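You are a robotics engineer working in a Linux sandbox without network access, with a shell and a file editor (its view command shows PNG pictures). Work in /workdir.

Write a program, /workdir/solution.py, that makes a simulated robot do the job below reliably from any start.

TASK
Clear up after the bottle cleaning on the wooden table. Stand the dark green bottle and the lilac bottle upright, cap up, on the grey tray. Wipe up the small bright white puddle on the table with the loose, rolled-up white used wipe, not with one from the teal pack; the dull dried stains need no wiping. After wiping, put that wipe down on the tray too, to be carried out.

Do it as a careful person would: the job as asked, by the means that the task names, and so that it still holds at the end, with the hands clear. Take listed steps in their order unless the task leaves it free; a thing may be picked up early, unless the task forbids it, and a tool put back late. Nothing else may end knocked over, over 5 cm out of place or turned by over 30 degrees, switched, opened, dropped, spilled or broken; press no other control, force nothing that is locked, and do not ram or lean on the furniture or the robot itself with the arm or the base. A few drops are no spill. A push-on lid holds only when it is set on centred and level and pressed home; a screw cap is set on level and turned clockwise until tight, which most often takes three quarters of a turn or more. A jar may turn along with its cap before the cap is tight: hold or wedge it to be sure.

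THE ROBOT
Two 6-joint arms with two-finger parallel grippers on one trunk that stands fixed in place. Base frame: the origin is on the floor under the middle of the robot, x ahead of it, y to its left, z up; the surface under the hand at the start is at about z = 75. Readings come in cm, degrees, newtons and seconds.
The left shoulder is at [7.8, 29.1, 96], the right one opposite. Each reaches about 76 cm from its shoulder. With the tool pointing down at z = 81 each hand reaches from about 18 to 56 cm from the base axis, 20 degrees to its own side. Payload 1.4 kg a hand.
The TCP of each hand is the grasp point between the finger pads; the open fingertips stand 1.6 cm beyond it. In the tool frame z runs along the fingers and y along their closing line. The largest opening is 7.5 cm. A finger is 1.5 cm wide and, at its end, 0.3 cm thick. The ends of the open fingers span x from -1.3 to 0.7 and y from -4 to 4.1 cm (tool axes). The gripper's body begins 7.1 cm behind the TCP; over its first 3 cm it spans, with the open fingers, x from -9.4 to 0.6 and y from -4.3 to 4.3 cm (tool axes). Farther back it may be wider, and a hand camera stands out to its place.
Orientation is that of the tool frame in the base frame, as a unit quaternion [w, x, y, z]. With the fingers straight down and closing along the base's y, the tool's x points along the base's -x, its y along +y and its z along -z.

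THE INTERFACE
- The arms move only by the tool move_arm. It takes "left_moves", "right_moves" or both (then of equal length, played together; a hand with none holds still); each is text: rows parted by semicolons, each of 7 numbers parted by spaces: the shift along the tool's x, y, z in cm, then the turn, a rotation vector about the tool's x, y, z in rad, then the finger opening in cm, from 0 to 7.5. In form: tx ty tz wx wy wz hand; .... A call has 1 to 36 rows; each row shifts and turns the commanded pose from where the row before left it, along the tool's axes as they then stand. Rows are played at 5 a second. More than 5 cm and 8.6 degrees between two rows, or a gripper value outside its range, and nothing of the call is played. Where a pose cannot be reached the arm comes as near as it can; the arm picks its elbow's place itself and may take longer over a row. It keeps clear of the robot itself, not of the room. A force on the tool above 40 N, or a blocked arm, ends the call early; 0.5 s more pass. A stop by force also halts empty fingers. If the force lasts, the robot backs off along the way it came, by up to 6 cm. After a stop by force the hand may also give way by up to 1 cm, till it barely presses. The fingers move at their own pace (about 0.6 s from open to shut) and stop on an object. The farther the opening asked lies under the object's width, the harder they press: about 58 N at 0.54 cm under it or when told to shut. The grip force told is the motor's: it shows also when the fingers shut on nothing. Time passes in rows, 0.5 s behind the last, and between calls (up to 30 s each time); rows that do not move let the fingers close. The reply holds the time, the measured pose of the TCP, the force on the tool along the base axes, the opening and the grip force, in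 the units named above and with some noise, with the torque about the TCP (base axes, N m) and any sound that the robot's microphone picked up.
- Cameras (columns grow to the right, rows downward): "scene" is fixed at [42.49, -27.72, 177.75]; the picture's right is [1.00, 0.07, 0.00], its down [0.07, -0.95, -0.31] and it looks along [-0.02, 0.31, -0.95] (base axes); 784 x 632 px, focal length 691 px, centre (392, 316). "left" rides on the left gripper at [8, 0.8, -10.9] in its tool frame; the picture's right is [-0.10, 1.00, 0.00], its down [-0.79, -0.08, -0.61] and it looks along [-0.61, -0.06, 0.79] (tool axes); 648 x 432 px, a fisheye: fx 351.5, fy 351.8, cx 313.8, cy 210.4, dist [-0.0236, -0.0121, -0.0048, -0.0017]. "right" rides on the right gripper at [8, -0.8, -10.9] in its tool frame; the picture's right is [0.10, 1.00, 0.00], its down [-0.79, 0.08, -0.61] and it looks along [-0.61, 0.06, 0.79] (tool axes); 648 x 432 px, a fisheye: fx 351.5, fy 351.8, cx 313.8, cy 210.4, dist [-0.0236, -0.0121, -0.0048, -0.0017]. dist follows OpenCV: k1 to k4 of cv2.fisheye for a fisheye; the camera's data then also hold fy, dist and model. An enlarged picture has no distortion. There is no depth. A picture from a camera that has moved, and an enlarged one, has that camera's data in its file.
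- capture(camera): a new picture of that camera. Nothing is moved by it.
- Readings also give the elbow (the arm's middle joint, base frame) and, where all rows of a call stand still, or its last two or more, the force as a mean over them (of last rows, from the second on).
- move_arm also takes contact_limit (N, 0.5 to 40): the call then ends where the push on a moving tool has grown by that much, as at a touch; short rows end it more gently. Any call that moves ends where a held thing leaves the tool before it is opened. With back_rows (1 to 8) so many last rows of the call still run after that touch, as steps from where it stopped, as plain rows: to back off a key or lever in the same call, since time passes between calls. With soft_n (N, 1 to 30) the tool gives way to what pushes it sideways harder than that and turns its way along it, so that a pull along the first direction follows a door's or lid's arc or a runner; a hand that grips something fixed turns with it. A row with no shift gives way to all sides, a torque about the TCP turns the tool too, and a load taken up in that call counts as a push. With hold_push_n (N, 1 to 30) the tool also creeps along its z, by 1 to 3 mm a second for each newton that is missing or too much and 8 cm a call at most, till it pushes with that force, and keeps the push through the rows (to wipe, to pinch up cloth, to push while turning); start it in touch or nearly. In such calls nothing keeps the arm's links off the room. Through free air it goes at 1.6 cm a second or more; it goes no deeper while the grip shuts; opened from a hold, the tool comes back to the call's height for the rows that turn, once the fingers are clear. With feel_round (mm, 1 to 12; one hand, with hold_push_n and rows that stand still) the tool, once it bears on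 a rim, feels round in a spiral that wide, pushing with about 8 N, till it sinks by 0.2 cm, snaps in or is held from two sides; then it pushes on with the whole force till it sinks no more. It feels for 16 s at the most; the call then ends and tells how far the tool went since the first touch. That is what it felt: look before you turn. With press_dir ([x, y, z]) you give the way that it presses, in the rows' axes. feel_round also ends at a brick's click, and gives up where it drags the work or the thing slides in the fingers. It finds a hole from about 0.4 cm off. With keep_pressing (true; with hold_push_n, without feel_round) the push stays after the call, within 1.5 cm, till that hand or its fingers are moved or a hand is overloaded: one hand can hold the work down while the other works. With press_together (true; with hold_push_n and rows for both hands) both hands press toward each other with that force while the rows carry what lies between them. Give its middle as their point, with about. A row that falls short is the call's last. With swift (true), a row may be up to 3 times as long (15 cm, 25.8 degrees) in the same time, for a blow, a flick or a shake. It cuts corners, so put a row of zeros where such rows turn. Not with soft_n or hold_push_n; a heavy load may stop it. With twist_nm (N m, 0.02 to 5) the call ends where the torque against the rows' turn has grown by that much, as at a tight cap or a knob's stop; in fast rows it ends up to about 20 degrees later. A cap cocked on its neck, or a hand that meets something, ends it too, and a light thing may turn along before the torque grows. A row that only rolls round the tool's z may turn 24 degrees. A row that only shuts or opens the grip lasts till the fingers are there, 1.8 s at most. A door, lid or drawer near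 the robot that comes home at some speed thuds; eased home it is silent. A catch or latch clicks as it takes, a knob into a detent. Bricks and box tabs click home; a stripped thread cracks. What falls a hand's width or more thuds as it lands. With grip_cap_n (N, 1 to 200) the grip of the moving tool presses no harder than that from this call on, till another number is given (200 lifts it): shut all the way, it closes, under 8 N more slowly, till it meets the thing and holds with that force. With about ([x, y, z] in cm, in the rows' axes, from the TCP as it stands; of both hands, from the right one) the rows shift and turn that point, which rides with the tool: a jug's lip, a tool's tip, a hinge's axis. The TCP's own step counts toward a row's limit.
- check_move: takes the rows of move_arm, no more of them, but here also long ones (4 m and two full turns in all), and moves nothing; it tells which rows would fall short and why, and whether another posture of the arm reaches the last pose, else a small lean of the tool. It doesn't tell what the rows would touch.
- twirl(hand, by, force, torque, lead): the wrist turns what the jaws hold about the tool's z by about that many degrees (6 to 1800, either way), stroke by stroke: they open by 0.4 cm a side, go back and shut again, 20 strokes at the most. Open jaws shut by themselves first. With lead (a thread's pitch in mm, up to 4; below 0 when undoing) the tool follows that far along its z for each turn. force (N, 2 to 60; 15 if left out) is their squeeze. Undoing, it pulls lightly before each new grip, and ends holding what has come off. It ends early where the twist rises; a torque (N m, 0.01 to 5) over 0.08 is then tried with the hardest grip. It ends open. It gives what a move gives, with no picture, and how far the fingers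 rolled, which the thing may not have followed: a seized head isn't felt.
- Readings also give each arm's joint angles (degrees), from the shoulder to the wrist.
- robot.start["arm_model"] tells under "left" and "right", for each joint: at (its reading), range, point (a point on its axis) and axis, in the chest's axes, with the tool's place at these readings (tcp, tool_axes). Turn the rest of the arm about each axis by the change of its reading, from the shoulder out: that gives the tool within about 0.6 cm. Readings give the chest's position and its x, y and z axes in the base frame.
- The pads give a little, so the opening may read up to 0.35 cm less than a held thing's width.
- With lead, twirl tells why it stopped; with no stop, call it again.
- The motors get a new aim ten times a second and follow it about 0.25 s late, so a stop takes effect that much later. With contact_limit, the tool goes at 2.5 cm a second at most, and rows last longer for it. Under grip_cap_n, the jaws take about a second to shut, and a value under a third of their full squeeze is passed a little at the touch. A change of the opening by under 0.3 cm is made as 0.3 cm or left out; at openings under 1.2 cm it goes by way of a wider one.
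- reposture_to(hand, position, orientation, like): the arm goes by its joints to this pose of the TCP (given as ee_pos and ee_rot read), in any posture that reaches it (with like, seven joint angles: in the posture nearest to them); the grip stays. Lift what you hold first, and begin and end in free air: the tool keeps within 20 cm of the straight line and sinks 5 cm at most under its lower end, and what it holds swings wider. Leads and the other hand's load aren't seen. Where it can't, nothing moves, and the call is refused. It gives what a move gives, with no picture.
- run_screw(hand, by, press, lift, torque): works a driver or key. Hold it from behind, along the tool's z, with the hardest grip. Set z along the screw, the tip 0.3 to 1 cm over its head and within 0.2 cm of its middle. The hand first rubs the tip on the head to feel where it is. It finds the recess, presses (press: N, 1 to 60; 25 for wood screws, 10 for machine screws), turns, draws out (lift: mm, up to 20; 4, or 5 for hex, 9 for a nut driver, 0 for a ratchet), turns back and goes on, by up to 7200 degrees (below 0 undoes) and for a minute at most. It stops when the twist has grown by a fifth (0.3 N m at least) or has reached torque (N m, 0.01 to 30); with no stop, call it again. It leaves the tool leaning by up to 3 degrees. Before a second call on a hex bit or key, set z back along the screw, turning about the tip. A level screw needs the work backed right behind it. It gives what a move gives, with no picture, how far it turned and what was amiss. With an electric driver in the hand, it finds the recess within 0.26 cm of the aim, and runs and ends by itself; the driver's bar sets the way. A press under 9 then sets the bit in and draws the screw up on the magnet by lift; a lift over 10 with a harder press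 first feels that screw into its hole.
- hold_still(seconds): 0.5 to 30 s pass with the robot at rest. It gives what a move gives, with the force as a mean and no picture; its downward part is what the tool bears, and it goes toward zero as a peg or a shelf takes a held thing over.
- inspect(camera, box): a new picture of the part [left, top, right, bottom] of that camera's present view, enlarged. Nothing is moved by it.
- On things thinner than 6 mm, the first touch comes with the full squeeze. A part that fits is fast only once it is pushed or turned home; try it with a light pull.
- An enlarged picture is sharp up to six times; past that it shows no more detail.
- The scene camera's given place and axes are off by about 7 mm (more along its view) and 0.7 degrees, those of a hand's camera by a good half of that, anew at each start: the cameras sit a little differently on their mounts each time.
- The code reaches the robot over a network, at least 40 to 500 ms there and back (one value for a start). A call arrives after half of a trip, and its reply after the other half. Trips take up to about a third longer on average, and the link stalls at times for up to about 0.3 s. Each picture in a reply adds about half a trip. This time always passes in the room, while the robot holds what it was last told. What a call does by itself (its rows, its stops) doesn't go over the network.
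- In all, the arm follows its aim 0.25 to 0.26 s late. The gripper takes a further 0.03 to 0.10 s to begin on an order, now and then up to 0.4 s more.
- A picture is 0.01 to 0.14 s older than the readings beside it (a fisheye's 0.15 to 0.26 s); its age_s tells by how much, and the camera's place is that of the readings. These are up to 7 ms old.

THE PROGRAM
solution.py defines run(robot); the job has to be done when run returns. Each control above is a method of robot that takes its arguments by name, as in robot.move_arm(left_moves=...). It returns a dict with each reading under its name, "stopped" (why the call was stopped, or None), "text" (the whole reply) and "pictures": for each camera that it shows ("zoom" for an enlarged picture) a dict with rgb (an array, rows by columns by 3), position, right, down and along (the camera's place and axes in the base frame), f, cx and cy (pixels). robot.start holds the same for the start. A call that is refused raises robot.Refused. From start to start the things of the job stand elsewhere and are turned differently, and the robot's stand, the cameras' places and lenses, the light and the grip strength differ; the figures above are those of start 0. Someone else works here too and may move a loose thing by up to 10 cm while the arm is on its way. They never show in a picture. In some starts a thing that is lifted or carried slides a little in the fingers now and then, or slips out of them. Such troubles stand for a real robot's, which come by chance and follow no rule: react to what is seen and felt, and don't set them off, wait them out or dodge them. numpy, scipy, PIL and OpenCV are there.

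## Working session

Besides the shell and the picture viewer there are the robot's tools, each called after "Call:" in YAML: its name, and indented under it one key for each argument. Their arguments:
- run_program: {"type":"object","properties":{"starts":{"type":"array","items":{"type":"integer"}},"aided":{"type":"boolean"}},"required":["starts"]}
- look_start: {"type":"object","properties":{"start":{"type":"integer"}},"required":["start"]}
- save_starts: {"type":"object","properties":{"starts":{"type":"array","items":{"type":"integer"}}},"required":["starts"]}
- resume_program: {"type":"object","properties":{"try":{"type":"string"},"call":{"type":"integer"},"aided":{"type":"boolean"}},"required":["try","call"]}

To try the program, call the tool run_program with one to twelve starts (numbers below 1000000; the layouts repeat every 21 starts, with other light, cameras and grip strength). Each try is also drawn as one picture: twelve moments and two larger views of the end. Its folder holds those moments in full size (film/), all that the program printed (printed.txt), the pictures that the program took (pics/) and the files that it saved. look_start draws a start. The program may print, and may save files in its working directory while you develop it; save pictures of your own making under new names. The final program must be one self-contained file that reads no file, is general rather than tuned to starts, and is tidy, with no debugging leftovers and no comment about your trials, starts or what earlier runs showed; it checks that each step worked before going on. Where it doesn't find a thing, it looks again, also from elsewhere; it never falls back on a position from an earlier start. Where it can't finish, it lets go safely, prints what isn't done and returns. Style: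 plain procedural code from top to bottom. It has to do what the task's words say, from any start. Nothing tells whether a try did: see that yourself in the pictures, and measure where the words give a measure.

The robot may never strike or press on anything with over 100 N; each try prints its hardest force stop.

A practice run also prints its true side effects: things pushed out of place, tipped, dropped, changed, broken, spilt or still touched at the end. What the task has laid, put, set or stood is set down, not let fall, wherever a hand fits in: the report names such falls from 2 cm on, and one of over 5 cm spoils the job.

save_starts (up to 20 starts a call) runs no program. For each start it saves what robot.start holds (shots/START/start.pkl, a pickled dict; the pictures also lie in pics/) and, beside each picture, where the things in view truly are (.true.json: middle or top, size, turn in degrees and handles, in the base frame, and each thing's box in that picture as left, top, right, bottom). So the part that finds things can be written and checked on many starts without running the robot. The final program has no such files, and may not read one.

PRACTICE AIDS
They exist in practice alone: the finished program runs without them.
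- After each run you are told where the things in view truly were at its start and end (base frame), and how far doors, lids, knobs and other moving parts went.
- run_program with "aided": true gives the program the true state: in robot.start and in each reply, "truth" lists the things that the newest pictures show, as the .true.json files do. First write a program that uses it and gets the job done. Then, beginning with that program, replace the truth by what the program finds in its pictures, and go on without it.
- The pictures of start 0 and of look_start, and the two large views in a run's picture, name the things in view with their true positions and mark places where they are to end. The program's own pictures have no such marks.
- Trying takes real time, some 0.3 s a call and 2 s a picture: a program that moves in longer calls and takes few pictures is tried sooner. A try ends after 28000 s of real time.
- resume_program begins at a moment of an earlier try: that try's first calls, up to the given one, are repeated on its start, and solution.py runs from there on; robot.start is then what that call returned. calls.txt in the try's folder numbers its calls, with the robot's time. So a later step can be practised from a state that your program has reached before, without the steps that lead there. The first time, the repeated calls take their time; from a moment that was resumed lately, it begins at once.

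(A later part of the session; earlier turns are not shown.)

View /workdir/dev/m0.png

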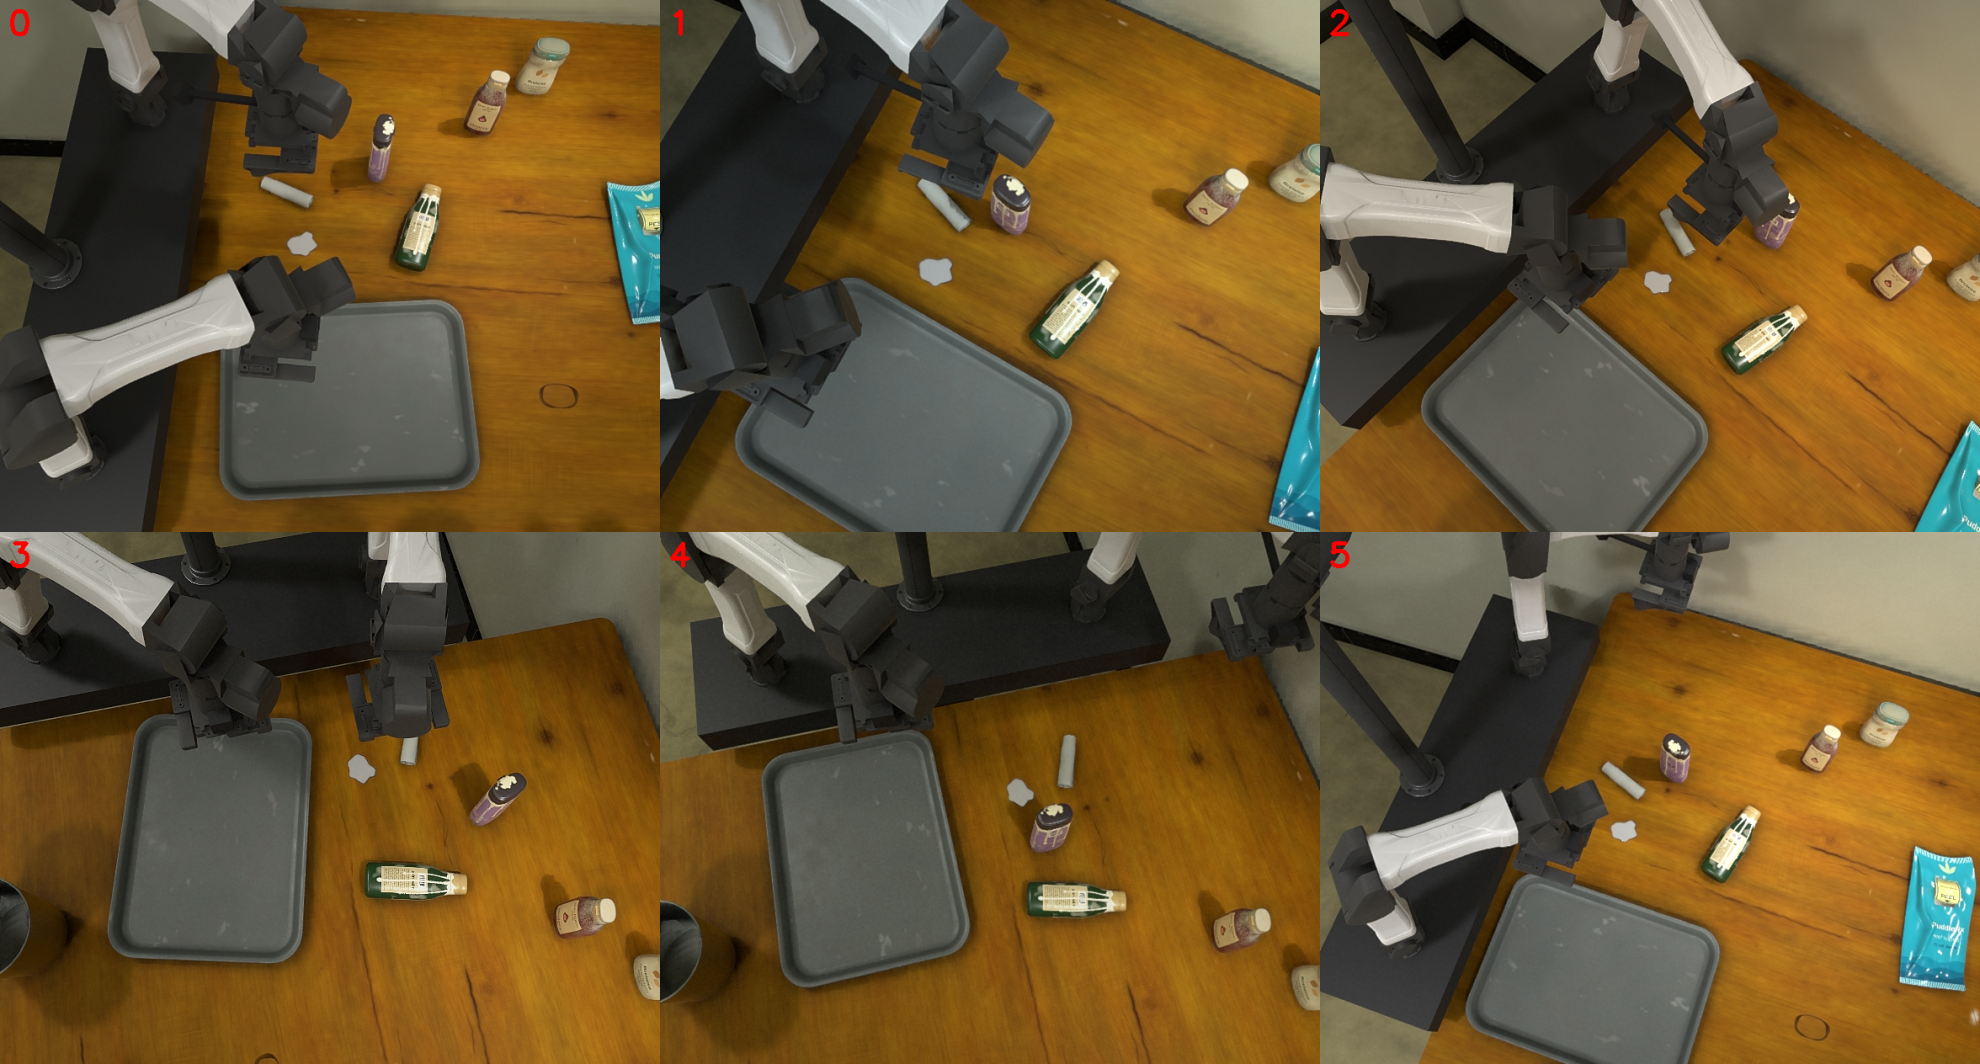

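View /workdir/dev/m1.png

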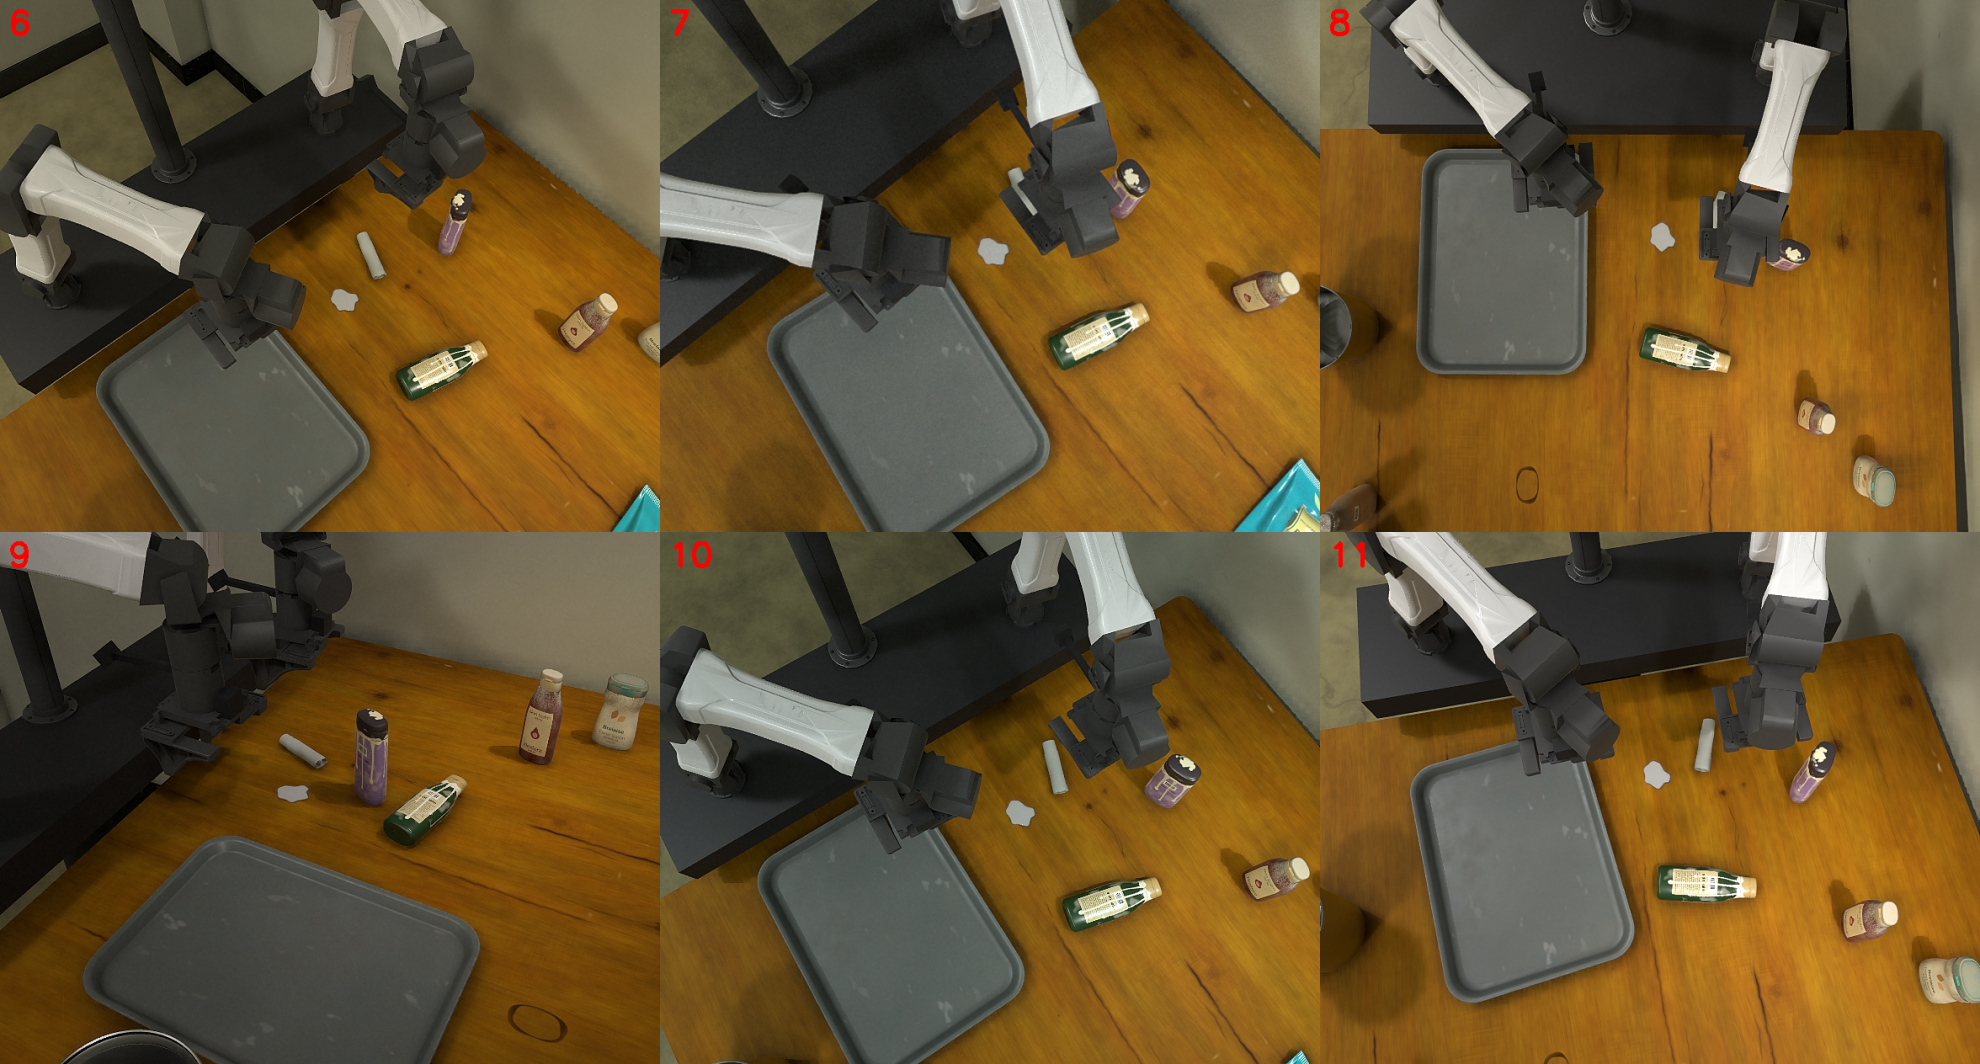

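View /workdir/dev/m2.png

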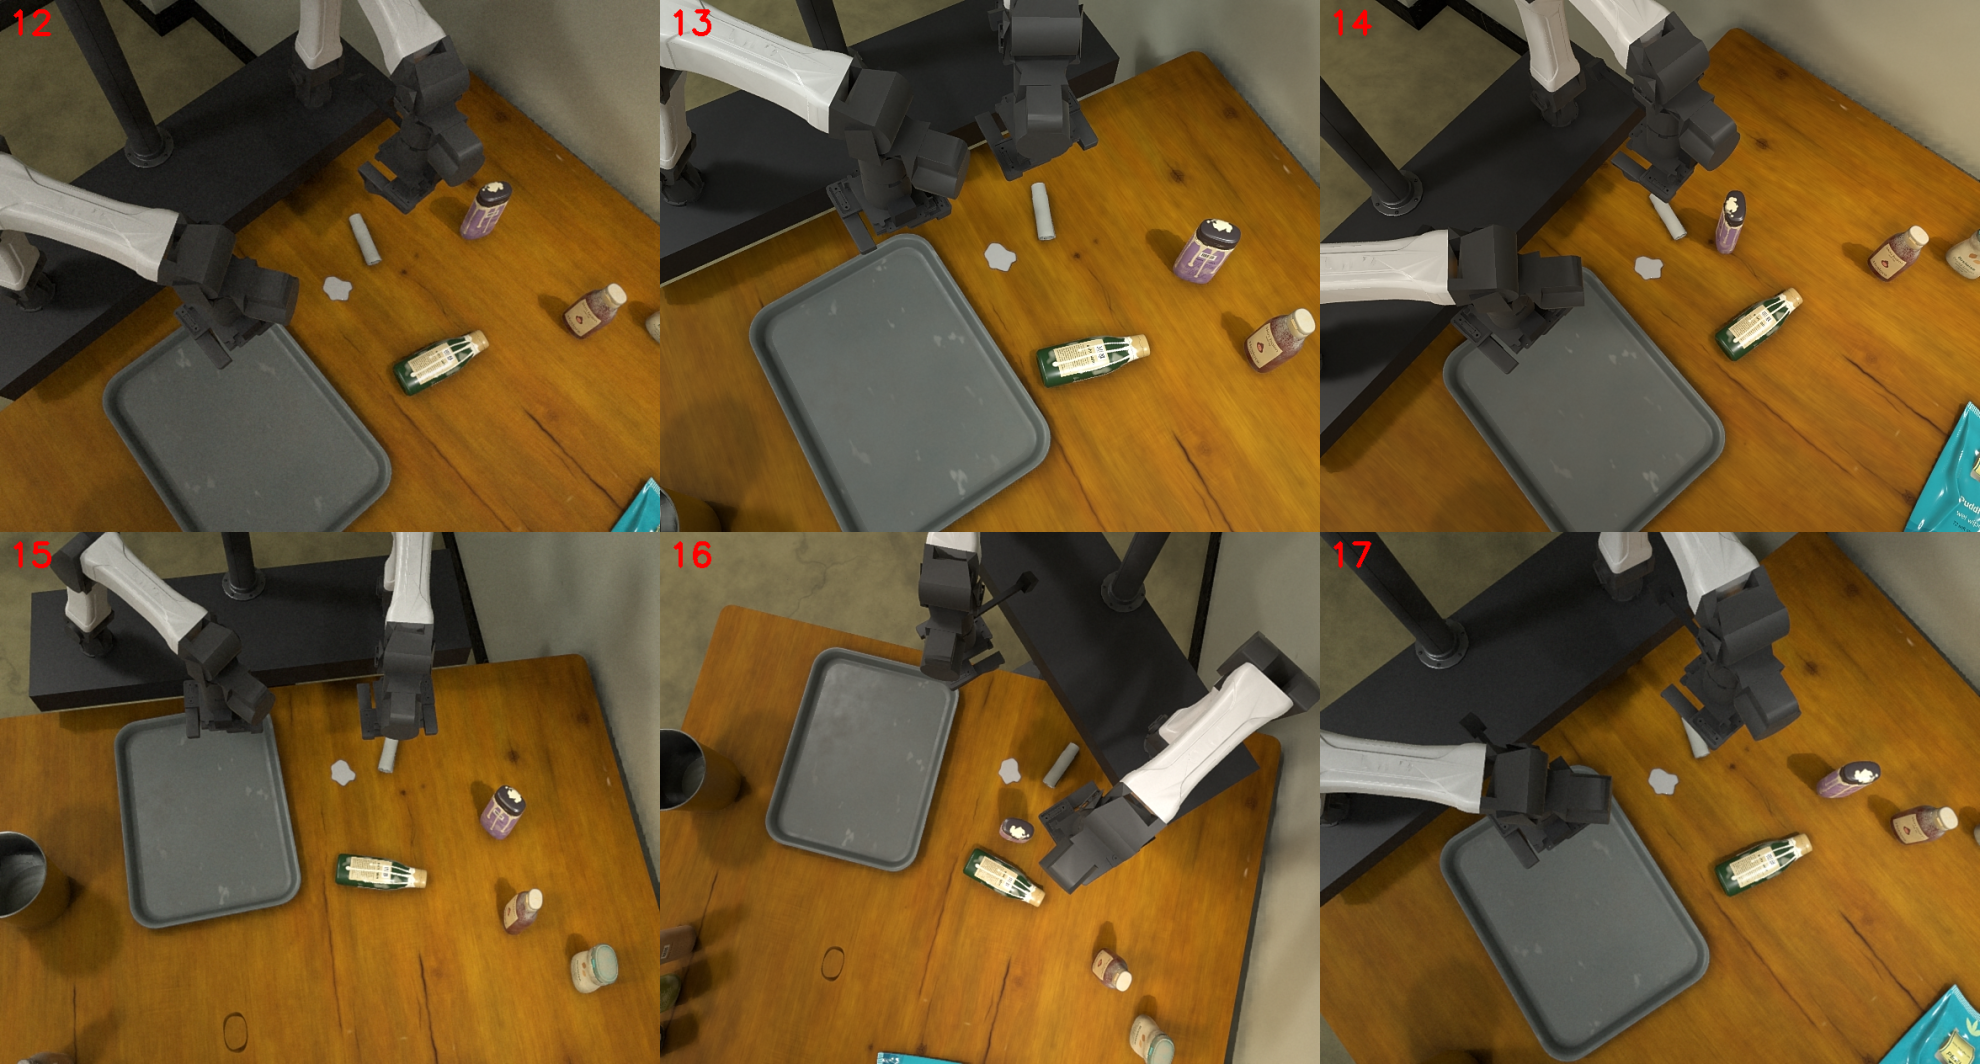

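View /workdir/dev/m3.png

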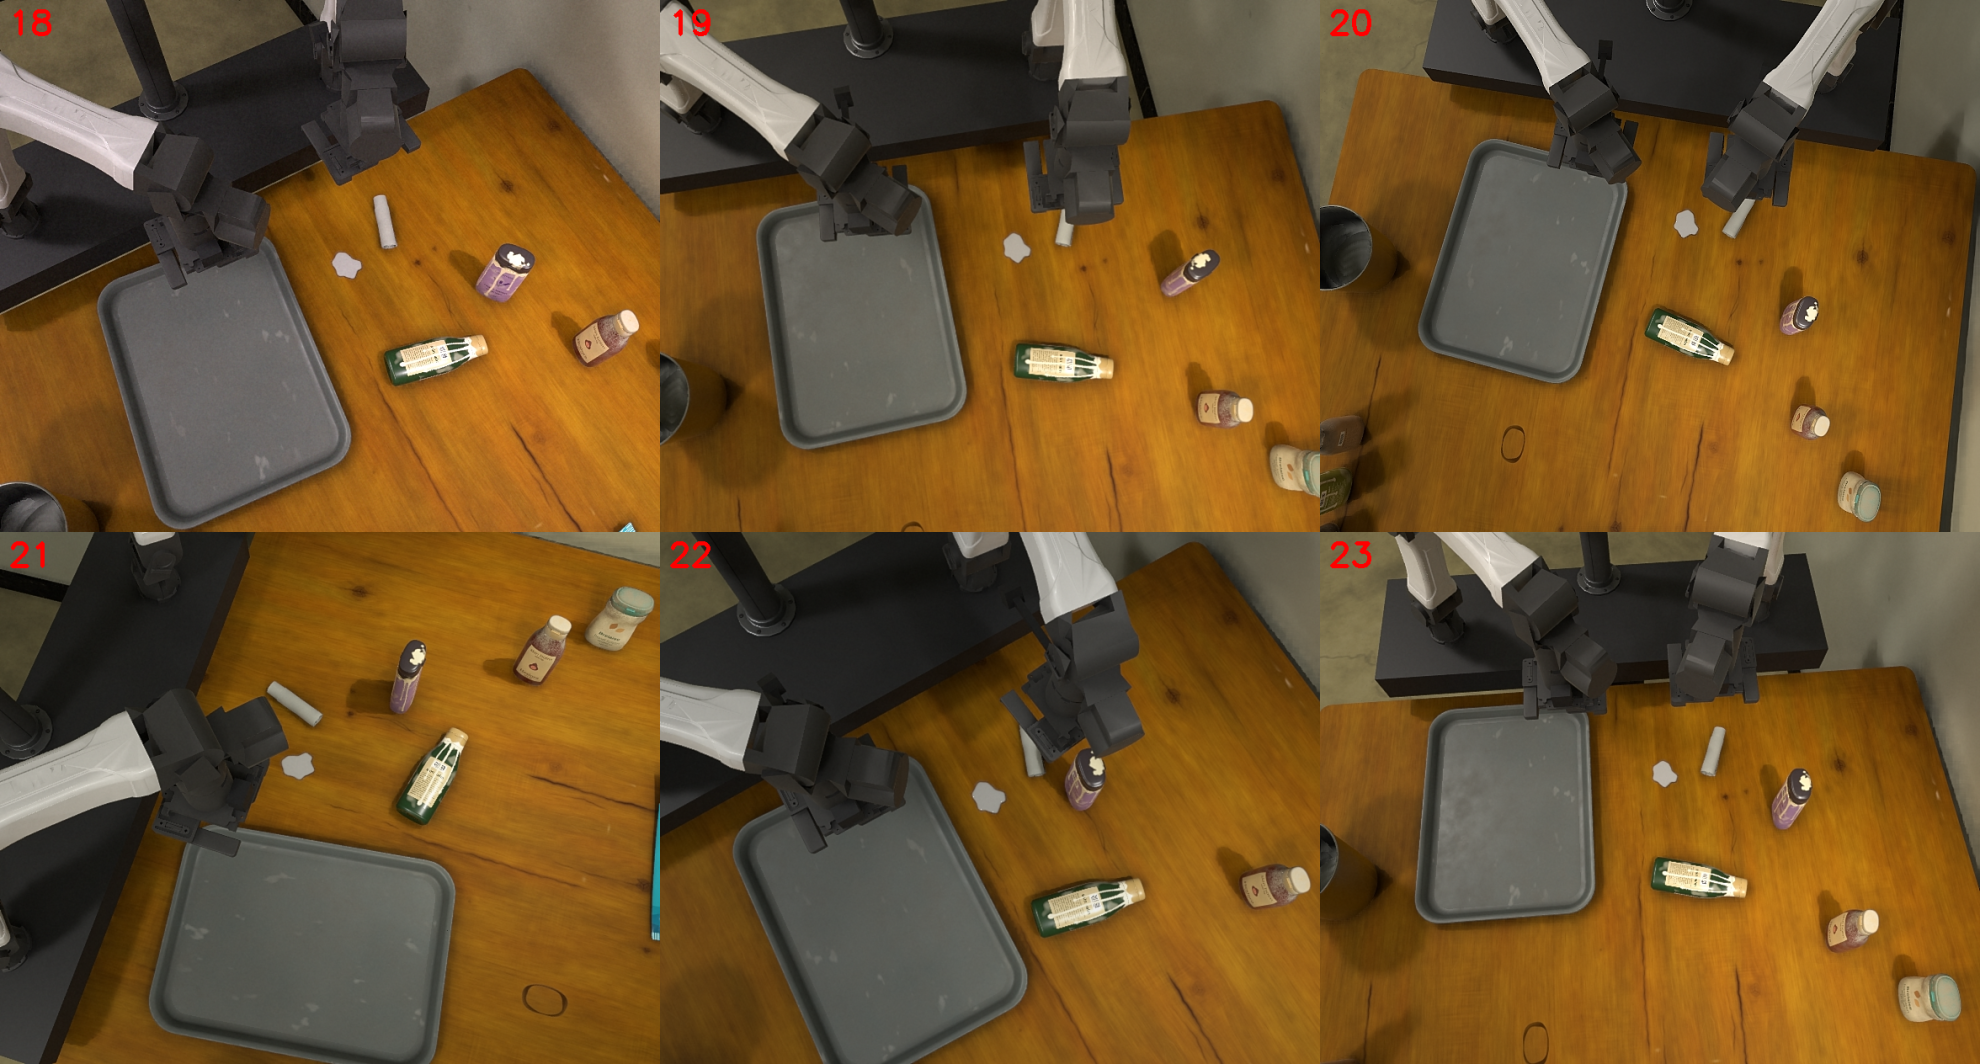

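```bash
cd /workdir; cat > solution.py <<'E'
import numpy as np, pickle, cv2
def run(robot):
    print(robot.start.keys())
    print(robot.start.get('truth'))
    for i,b in enumerate([(440,205,560,335),(405,125,505,225),(295,195,395,315)]):
        r=robot.inspect(camera='scene',box=list(b))
        p=r['pictures']['zoom']
        print({k:(v if k!='rgb' else v.shape) for k,v in p.items()}, r['text'])
    r=robot.inspect(camera='left',box=[230,200,420,330])
    p=r['pictures']['zoom']
    print({k:(v if k!='rgb' else v.shape) for k,v in p.items()}, r['text'])
    r=robot.inspect(camera='right',box=[500,200,640,340])
    r=robot.move_arm(left_moves='0 3 0 0 0 0 7.5;0 3 0 0 0 0 7.5;0 3 0 0 0 0 7.5', right_moves='0 -4 0 0 0 0 7.5;0 -4 0 0 0 0 7.5;0 -4 0 0 0 0 7.5')
    print(r['text'], r['pictures'].keys(), r.keys())
    r=robot.check_move(left_moves='-30 0 20 0 0 0 7.5')
    print(r)
    r=robot.hold_still(seconds=0.5)
    print(r['text'])
    r=robot.capture(camera='scene')
    print(r['text'], r.keys())
E
```

```text
(no output)
```

Call:
run_program:
  starts: [0]
  aided: true

```text
start 0: the program ran to its end; ended at 4 s after 9 calls; force stops 0; side effects: none; picture: runs/003_start0/film.png
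truly, at the start (base frame, cm): dark green bottle middle [57.3, 14.1, 77.0], turned 166.0 degrees; tray top [45.1, -17.4, 75.4], turned -174.0 degrees; lilac bottle middle [48.8, 26.8, 82.3], turned 83.0 degrees; used wet wipe middle [32.0, 20.2, 75.9], its own corners [[27.1, 21.9, 76.6], [28.8, 20.8, 76.5], [29.5, 22.0, 75.1], [27.2, 23.1, 75.4]], 11% lying open; lilac bottle's flip lid middle [48.8, 26.8, 89.9], turned to -0.0 degrees (shut 0.0, open 150.0); bottle tray middle [45.1, -17.4, 76.1], turned -174.0 degrees; dark green bottle's flip lid middle [59.4, 22.1, 77.0], turned to -0.0 degrees (shut 0.0, open 150.0)
truly, at the end (base frame, cm): dark green bottle middle [57.3, 14.1, 77.0], turned 166.0 degrees; tray top [45.1, -17.4, 75.4], turned -174.0 degrees; lilac bottle middle [48.8, 26.8, 82.3], turned 83.0 degrees; used wet wipe middle [32.0, 20.2, 75.9], its own corners [[27.1, 21.9, 76.6], [28.8, 20.8, 76.5], [29.5, 22.0, 75.1], [27.2, 23.1, 75.4]], 11% lying open; lilac bottle's flip lid middle [48.8, 26.8, 89.9], turned to -0.0 degrees (shut 0.0, open 150.0); bottle tray middle [45.1, -17.4, 76.1], turned -174.0 degrees; small trash bin middle [53.0, -50.0, 83.1], turned -60.0 degrees; dark green bottle's flip lid middle [59.4, 22.1, 77.0], turned to -0.0 degrees (shut 0.0, open 150.0); dark red bottle's flip lid middle [68.6, 37.5, 91.2], turned to -0.0 degrees (shut 0.0, open 150.0); dark red bottle middle [68.6, 37.5, 83.0], turned -14.0 degrees
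truly, parts that move: lilac bottle's flip lid turns from 0 (shut) to 150 (open) degrees: -0 at the start, -0 to -0 on the way, -0 at the end; dark green bottle's flip lid turns from 0 (shut) to 150 (open) degrees: -0 at the start, -0 to -0 on the way, -0 at the end; dark red bottle's flip lid turns from 0 (shut) to 150 (open) degrees: -0 at the start, -0 to -0 on the way, -0 at the end
], 'size': [6.0, 3.9, 16.0], 'yaw': 166.0, 'tilt': 90, 'foot_top_z': [75.0, 79.0]}, {'name': 'tray', 'top': [45.1, -17.4, 75.4], 'size': [37.0, 26.0], 'yaw': -174.0}, {'name': 'lilac bottle', 'centre': [48.8, 26.8, 82.3], 'size': [6.0, 3.5, 14.6], 'yaw': 83.0, 'tilt': 0, 'foot_top_z': [75.0, 89.6]}, {'name': 'used wet wipe', 'centre': [32.0, 20.2, 75.9], 'corners': [[27.2, 23.2, 76.1], [26.4, 21.0, 75.9], [35.7, 17.3, 75.9], [36.6, 20.0, 75.4]], 'top_z': 77.0, 'own_corners': [[27.1, 21.9, 76.6], [28.8, 20.8, 76.5], [29.5, 22.0, 75.1], [27.2, 23.1, 75.4]], 'lies_open': 0.11}, {'name': "lilac bottle's flip lid", 'centre': [48.8, 26.8, 89.9], 'handles': [[50.7, 26.6, 89.5]], 'moves': 'turns', 'axis': [-0.12, -0.99, 0.0], 'pivot': [47.1, 27.0, 89.3], 'now': -0.0, 'shut_open': [0.0, 150.0]}, {'name': 'bottle tray', 'centre': [45.1, -17.4, 76.1], 'size': [43.0, 32.0, 2.2], 'yaw': -174.0, 'tilt': 0, 'foot_top_z': [75.0, 77.2]}, {'name': 'small trash bin', 'centre': [53.0, -50.0, 83.1], 'size': [15.0, 15.0, 16.1], 'yaw': -60.0, 'tilt': 0, 'foot_top_z': [75.0, 91.1]}, {'name': "dark green bottle's flip lid", 'centre': [59.4, 22.1, 77.0], 'handles': [[59.3, 21.8, 75.7]], 'moves': 'turns', 'axis': [0.97, -0.25, 0.0], 'pivot': [59.2, 21.6, 78.2], 'now': -0.0, 'shut_open': [0.0, 150.0]}, {'name': "dark red bottle's flip lid", 'centre': [68.6, 37.5, 91.2], 'handles': [[68.3, 36.2, 90.9]], 'moves': 'turns',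 'axis': [-0.97, 0.24, 0.0], 'pivot': [68.9, 38.7, 90.7], 'now': -0.0, 'shut_open': [0.0, 150.0]}, {'name': 'dark red bottle', 'centre': [68.6, 37.5, 83.0], 'size': [6.0, 3.9, 16.0], 'yaw': -14.0, 'tilt': 0, 'foot_top_z': [75.0, 91.0]}], 'pictures': {}}
clock: 3.7
left_ee_pos: [29.23, 25.19, 99.47]
left_ee_rot: [-0.002, -0.003, 1.0, 0.0]
left_ft_force: [2.3, 0.0, 1.3]
left_mean force: [3.33, -0.95, 1.47]
left_wrist_torque: [0.02, 0.01, 0.01]
left_gripper_width: 7.5
left_finger_force: 0.0
left_joint angles: [9.7, 2.1, 0.0, 99.1, 79.1, 89.9, 10.0]
left_elbow: [8.91, 29.5, 122.4]
right_ee_pos: [31.37, -23.9, 95.31]
right_ee_rot: [-0.003, 0.0, 1.0, 0.001]
right_ft_force: [3.1, 1.3, 0.5]
right_mean force: [3.33, 0.71, 0.83]
right_wrist_torque: [-0.09, 0.04, -0.03]
right_gripper_width: 7.5
right_finger_force: 0.0
right_joint angles: [11.5, 7.6, 0.0, 102.7, 70.1, 89.9, 11.5]
right_elbow: [11.4, -28.89, 122.2]
chest position: [-0.01, -0.01, 95.99]
chest axes: [[1.0, 0.0, 0.0], [0.0, 1.0, 0.0], [0.0, 0.0, 1.0]]
taken dict_keys(['stopped', 'text', 'taken', 'truth', 'pictures'])
```

```bash
cd /workdir; ls -R runs/003_start0; cat runs/003_start0/calls.txt | cut -c1-200; cut -c1-900 runs/003_start0/printed.txt | head -60
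```

```text
runs/003_start0:
calls.txt
film
film.png
pics
printed.txt
solution.py

runs/003_start0/film:
00_0s.png
01_0s.png
02_0s.png
03_4s.png
04_4s.png
05_4s.png
06_4s.png
07_4s.png
08_4s.png
09_4s.png
10_4s.png
11_4s.png

runs/003_start0/pics:
000_left.json
000_left.png
000_right.json
000_right.png
000_scene.json
000_scene.png
001_zoom.json
001_zoom.png
002_zoom.json
002_zoom.png
003_zoom.json
003_zoom.png
004_zoom.json
004_zoom.png
005_zoom.json
005_zoom.png
009_scene.json
009_scene.png
1 0.1 s inspect
2 0.3 s inspect
3 0.6 s inspect
4 0.8 s inspect
5 1.1 s inspect
6 2.5 s move_arm
7 2.6 s check_move
8 3.7 s hold_still
9 3.9 s capture
dict_keys(['stopped', 'text', 'clock', 'left_ee_pos', 'left_ee_rot', 'left_ft_force', 'left_wrist_torque', 'left_gripper_width', 'left_finger_force', 'left_joint angles', 'left_elbow', 'right_ee_pos', 'right_ee_rot', 'right_ft_force', 'right_wrist_torque', 'right_gripper_width', 'right_finger_force', 'right_joint angles', 'right_elbow', 'chest position', 'chest axes', 'truth', 'pictures', 'arm_model'])
[{'name': 'dark green bottle', 'centre': [57.3, 14.1, 77.0], 'size': [6.0, 3.9, 16.0], 'yaw': 166.0, 'tilt': 90, 'foot_top_z': [75.0, 79.0]}, {'name': 'tray', 'top': [45.1, -17.4, 75.4], 'size': [37.0, 26.0], 'yaw': -174.0}, {'name': 'lilac bottle', 'centre': [48.8, 26.8, 82.3], 'size': [6.0, 3.5, 14.6], 'yaw': 83.0, 'tilt': 0, 'foot_top_z': [75.0, 89.6]}, {'name': 'used wet wipe', 'centre': [32.0, 20.2, 75.9], 'corners': [[27.2, 23.2, 76.1], [26.4, 21.0, 75.9], [35.7, 17.3, 75.9], [36.6, 20.0, 75.4]], 'top_z': 77.0, 'own_corners': [[27.1, 21.9, 76.6], [28.8, 20.8, 76.5], [29.5, 22.0, 75.1], [27.2, 23.1, 75.4]], 'lies_open': 0.11}, {'name': "lilac bottle's flip lid", 'centre': [48.8, 26.8, 89.9], 'handles': [[50.7, 26.6, 89.5]], 'moves':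 'turns', 'axis': [-0.12, -0.99, 0.0], 'pivot': [47.1, 27.0, 89.3], 'now': -0.0, 'shut_open': [0.0, 150.0]}, {'name': 'bottle tray', 'centre': [45.1, -17
{'position': array([ 42.49, -27.72, 177.75]), 'right': array([0.9977, 0.0683, 0.    ]), 'down': array([ 0.065 , -0.9494, -0.3073]), 'along': array([-0.021 ,  0.3066, -0.9516]), 'f': 3360.9, 'cx': -133.0, 'cy': 539.6, 'age_s': 0.083, 'rgb': (632, 784, 3)} 4.86 times; it has an f, cx and cy of its own
{'position': array([ 42.49, -27.72, 177.75]), 'right': array([0.9977, 0.0683, 0.    ]), 'down': array([ 0.065 , -0.9494, -0.3073]), 'along': array([-0.021 ,  0.3066, -0.9516]), 'f': 4369.2, 'cx': -6.2, 'cy': 1207.1, 'age_s': 0.079, 'rgb': (632, 784, 3)} 6.32 times; it has an f, cx and cy of its own
{'position': array([ 42.49, -27.72, 177.75]), 'right': array([0.9977, 0.0683, 0.    ]), 'down': array([ 0.065 , -0.9494, -0.3073]), 'along': array([-0.021 ,  0.3066, -0.9516]), 'f': 3641.0, 'cx': 639.5, 'cy': 637.3, 'age_s': 0.099, 'rgb': (632, 784, 3)} 5.27 times; it has an f, cx and cy of its own
{'position': array([ 21.19,  16.93, 110.46]), 'right': array([ 0.0945,  0.9955, -0.0059]), 'down': array([ 0.789 , -0.0712,  0.6102]), 'along': array([ 0.6071, -0.0623, -0.7922]), 'f': 1114.8, 'cx': 283.3, 'cy': 135.8, 'age_s': 0.216, 'rgb': (648, 648, 3)} 3.17 times; it has an f, cx and cy of its own
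clock: 2.5
left_ee_pos: [29.24, 25.18, 99.47]
left_ee_rot: [-0.002, -0.002, 1.0, -0.001]
left_ft_force: [3.5, -1.6, 2.3]
left_wrist_torque: [0.03, 0.02, 0.07]
left_gripper_width: 7.5
left_finger_force: 0.0
left_joint angles: [9.7, 2.1, 0.0, 99.1, 79.1, 89.9, 10.0]
left_elbow: [8.91, 29.5, 122.4]
right_ee_pos: [31.37, -23.87, 95.31]
right_ee_rot: [-0.003, 0.0, 1.0, 0.001]
right_ft_force: [3.0, 1.0, 1.1]
right_wrist_torque: [-0.06, 0.0, -0.07]
right_gripper_width: 7.5
right_finger_force: 0.0
right_joint angles: [11.5, 7.6, 0.0, 102.7, 70.1, 89.8, 11.5]
right_elbow: [11.4, -28.89, 122.2]
left joints allow a turn about the tool's z of: [130.0, -110.0]
right joints allow a turn about the tool's z of: [110.0, -140.0]
chest position: [-0.01, -0.01, 95.99]
chest axes: [[1.0, 0.0, 0.0], [0.0, 1.0, 0.0], [0.0, 0.0, 1.0]] dict_keys([]) dict_keys(['stopped', 'text', 'clock', 'left_ee_pos', 'left_ee_rot', 'left_ft_force', 'left_wrist_torque', 'left_gripper_width', 'left_finger_force', 'left_joint angles', 'left_elbow', 'right_ee_pos', 'right_ee_rot', 'right_ft_force', 'right_wrist_torque', 'right_gripper_width', 'right_finger_force', 'right_joint angles', 'right_elbow', "left joints allow a turn about the tool's z of", "right joints allow a turn about the tool's z of", 'chest position', 'chest axes', 'truth', 'pictures'])
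{'stopped': None, 'text': 'left hand would fall short: row 1 (row 1: joint 4 at its end (1 is at the shoulder); short by 6.0 cm and 0.0 degrees; no clear posture reaches the last pose from here; it does with the tool turned by [0.0, -15.0, 0.0] degrees about the base axes)', 'left hand would fall short': 'row 1 (row 1: joint 4 at its end (1 is at the shoulder); short by 6.0 cm and 0.0 degrees; no clear posture reaches the last pose from here; it does with the tool turned by [0.0, -15.0, 0.0] degrees about the base axes)', 'truth': [{'name': 'dark green bottle', 'centre': [57.3, 14.1, 77.0], 'size': [6.0, 3.9, 16.0], 'yaw': 166.0, 'tilt': 90, 'foot_top_z': [75.0, 79.0]}, {'name': 'tray', 'top': [45.1, -17.4, 75.4], 'size': [37.0, 26.0], 'yaw': -174.0}, {'name': 'lilac bottle', 'centre': [48.8, 26.8, 82.3], 'size': [6.0, 3.5, 14.6], 'yaw': 83.0, 'tilt': 0, 'foot_top_z': [75.0, 89.6]}, {'na
clock: 3.7
left_ee_pos: [29.23, 25.19, 99.47]
left_ee_rot: [-0.002, -0.003, 1.0, 0.0]
left_ft_force: [2.3, 0.0, 1.3]
left_mean force: [3.33, -0.95, 1.47]
left_wrist_torque: [0.02, 0.01, 0.01]
left_gripper_width: 7.5
left_finger_force: 0.0
left_joint angles: [9.7, 2.1, 0.0, 99.1, 79.1, 89.9, 10.0]
left_elbow: [8.91, 29.5, 122.4]
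right_ee_pos: [31.37, -23.9, 95.31]
right_ee_rot: [-0.003, 0.0, 1.0, 0.001]
right_ft_force: [3.1, 1.3, 0.5]
right_mean force: [3.33, 0.71, 0.83]
right_wrist_torque: [-0.09, 0.04, -0.03]
right_gripper_width: 7.5
right_finger_force: 0.0
right_joint angles: [11.5, 7.6, 0.0, 102.7, 70.1, 89.9, 11.5]
right_elbow: [11.4, -28.89, 122.2]
chest position: [-0.01, -0.01, 95.99]
chest axes: [[1.0, 0.0, 0.0], [0.0, 1.0, 0.0], [0.0, 0.0, 1.0]]
taken dict_keys(['stopped', 'text', 'taken', 'truth', 'pictures'])
```

```bash
cd /workdir; cat > dev/tile.py <<'E'
import sys, cv2, numpy as np
out=sys.argv[1]; cols=int(sys.argv[2]); h=int(sys.argv[3]); fs=sys.argv[4:]
ims=[]
for f in fs:
    im=cv2.imread(f); s=h/im.shape[0]
    im=cv2.resize(im,(int(im.shape[1]*s),h),interpolation=cv2.INTER_AREA)
    p=f.split('/'); lab=(p[1] if len(p)>2 else '')+' '+p[-1][:-4]
    cv2.putText(im,lab,(4,16),0,0.5,(0,0,0),3);cv2.putText(im,lab,(4,16),0,0.5,(255,255,0),1)
    ims.append(im)
w=max(i.shape[1] for i in ims)
ims=[np.pad(i,((0,0),(0,w-i.shape[1]),(0,0))) for i in ims]
while len(ims)%cols: ims.append(np.zeros_like(ims[0]))
cv2.imwrite(out,np.vstack([np.hstack(ims[i:i+cols]) for i in range(0,len(ims),cols)]))
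E
python3 dev/tile.py dev/t.png 3 500 runs/003_start0/pics/00[1-5]_zoom.png runs/003_start0/film/11_4s.png
```

```text
(no output)
```

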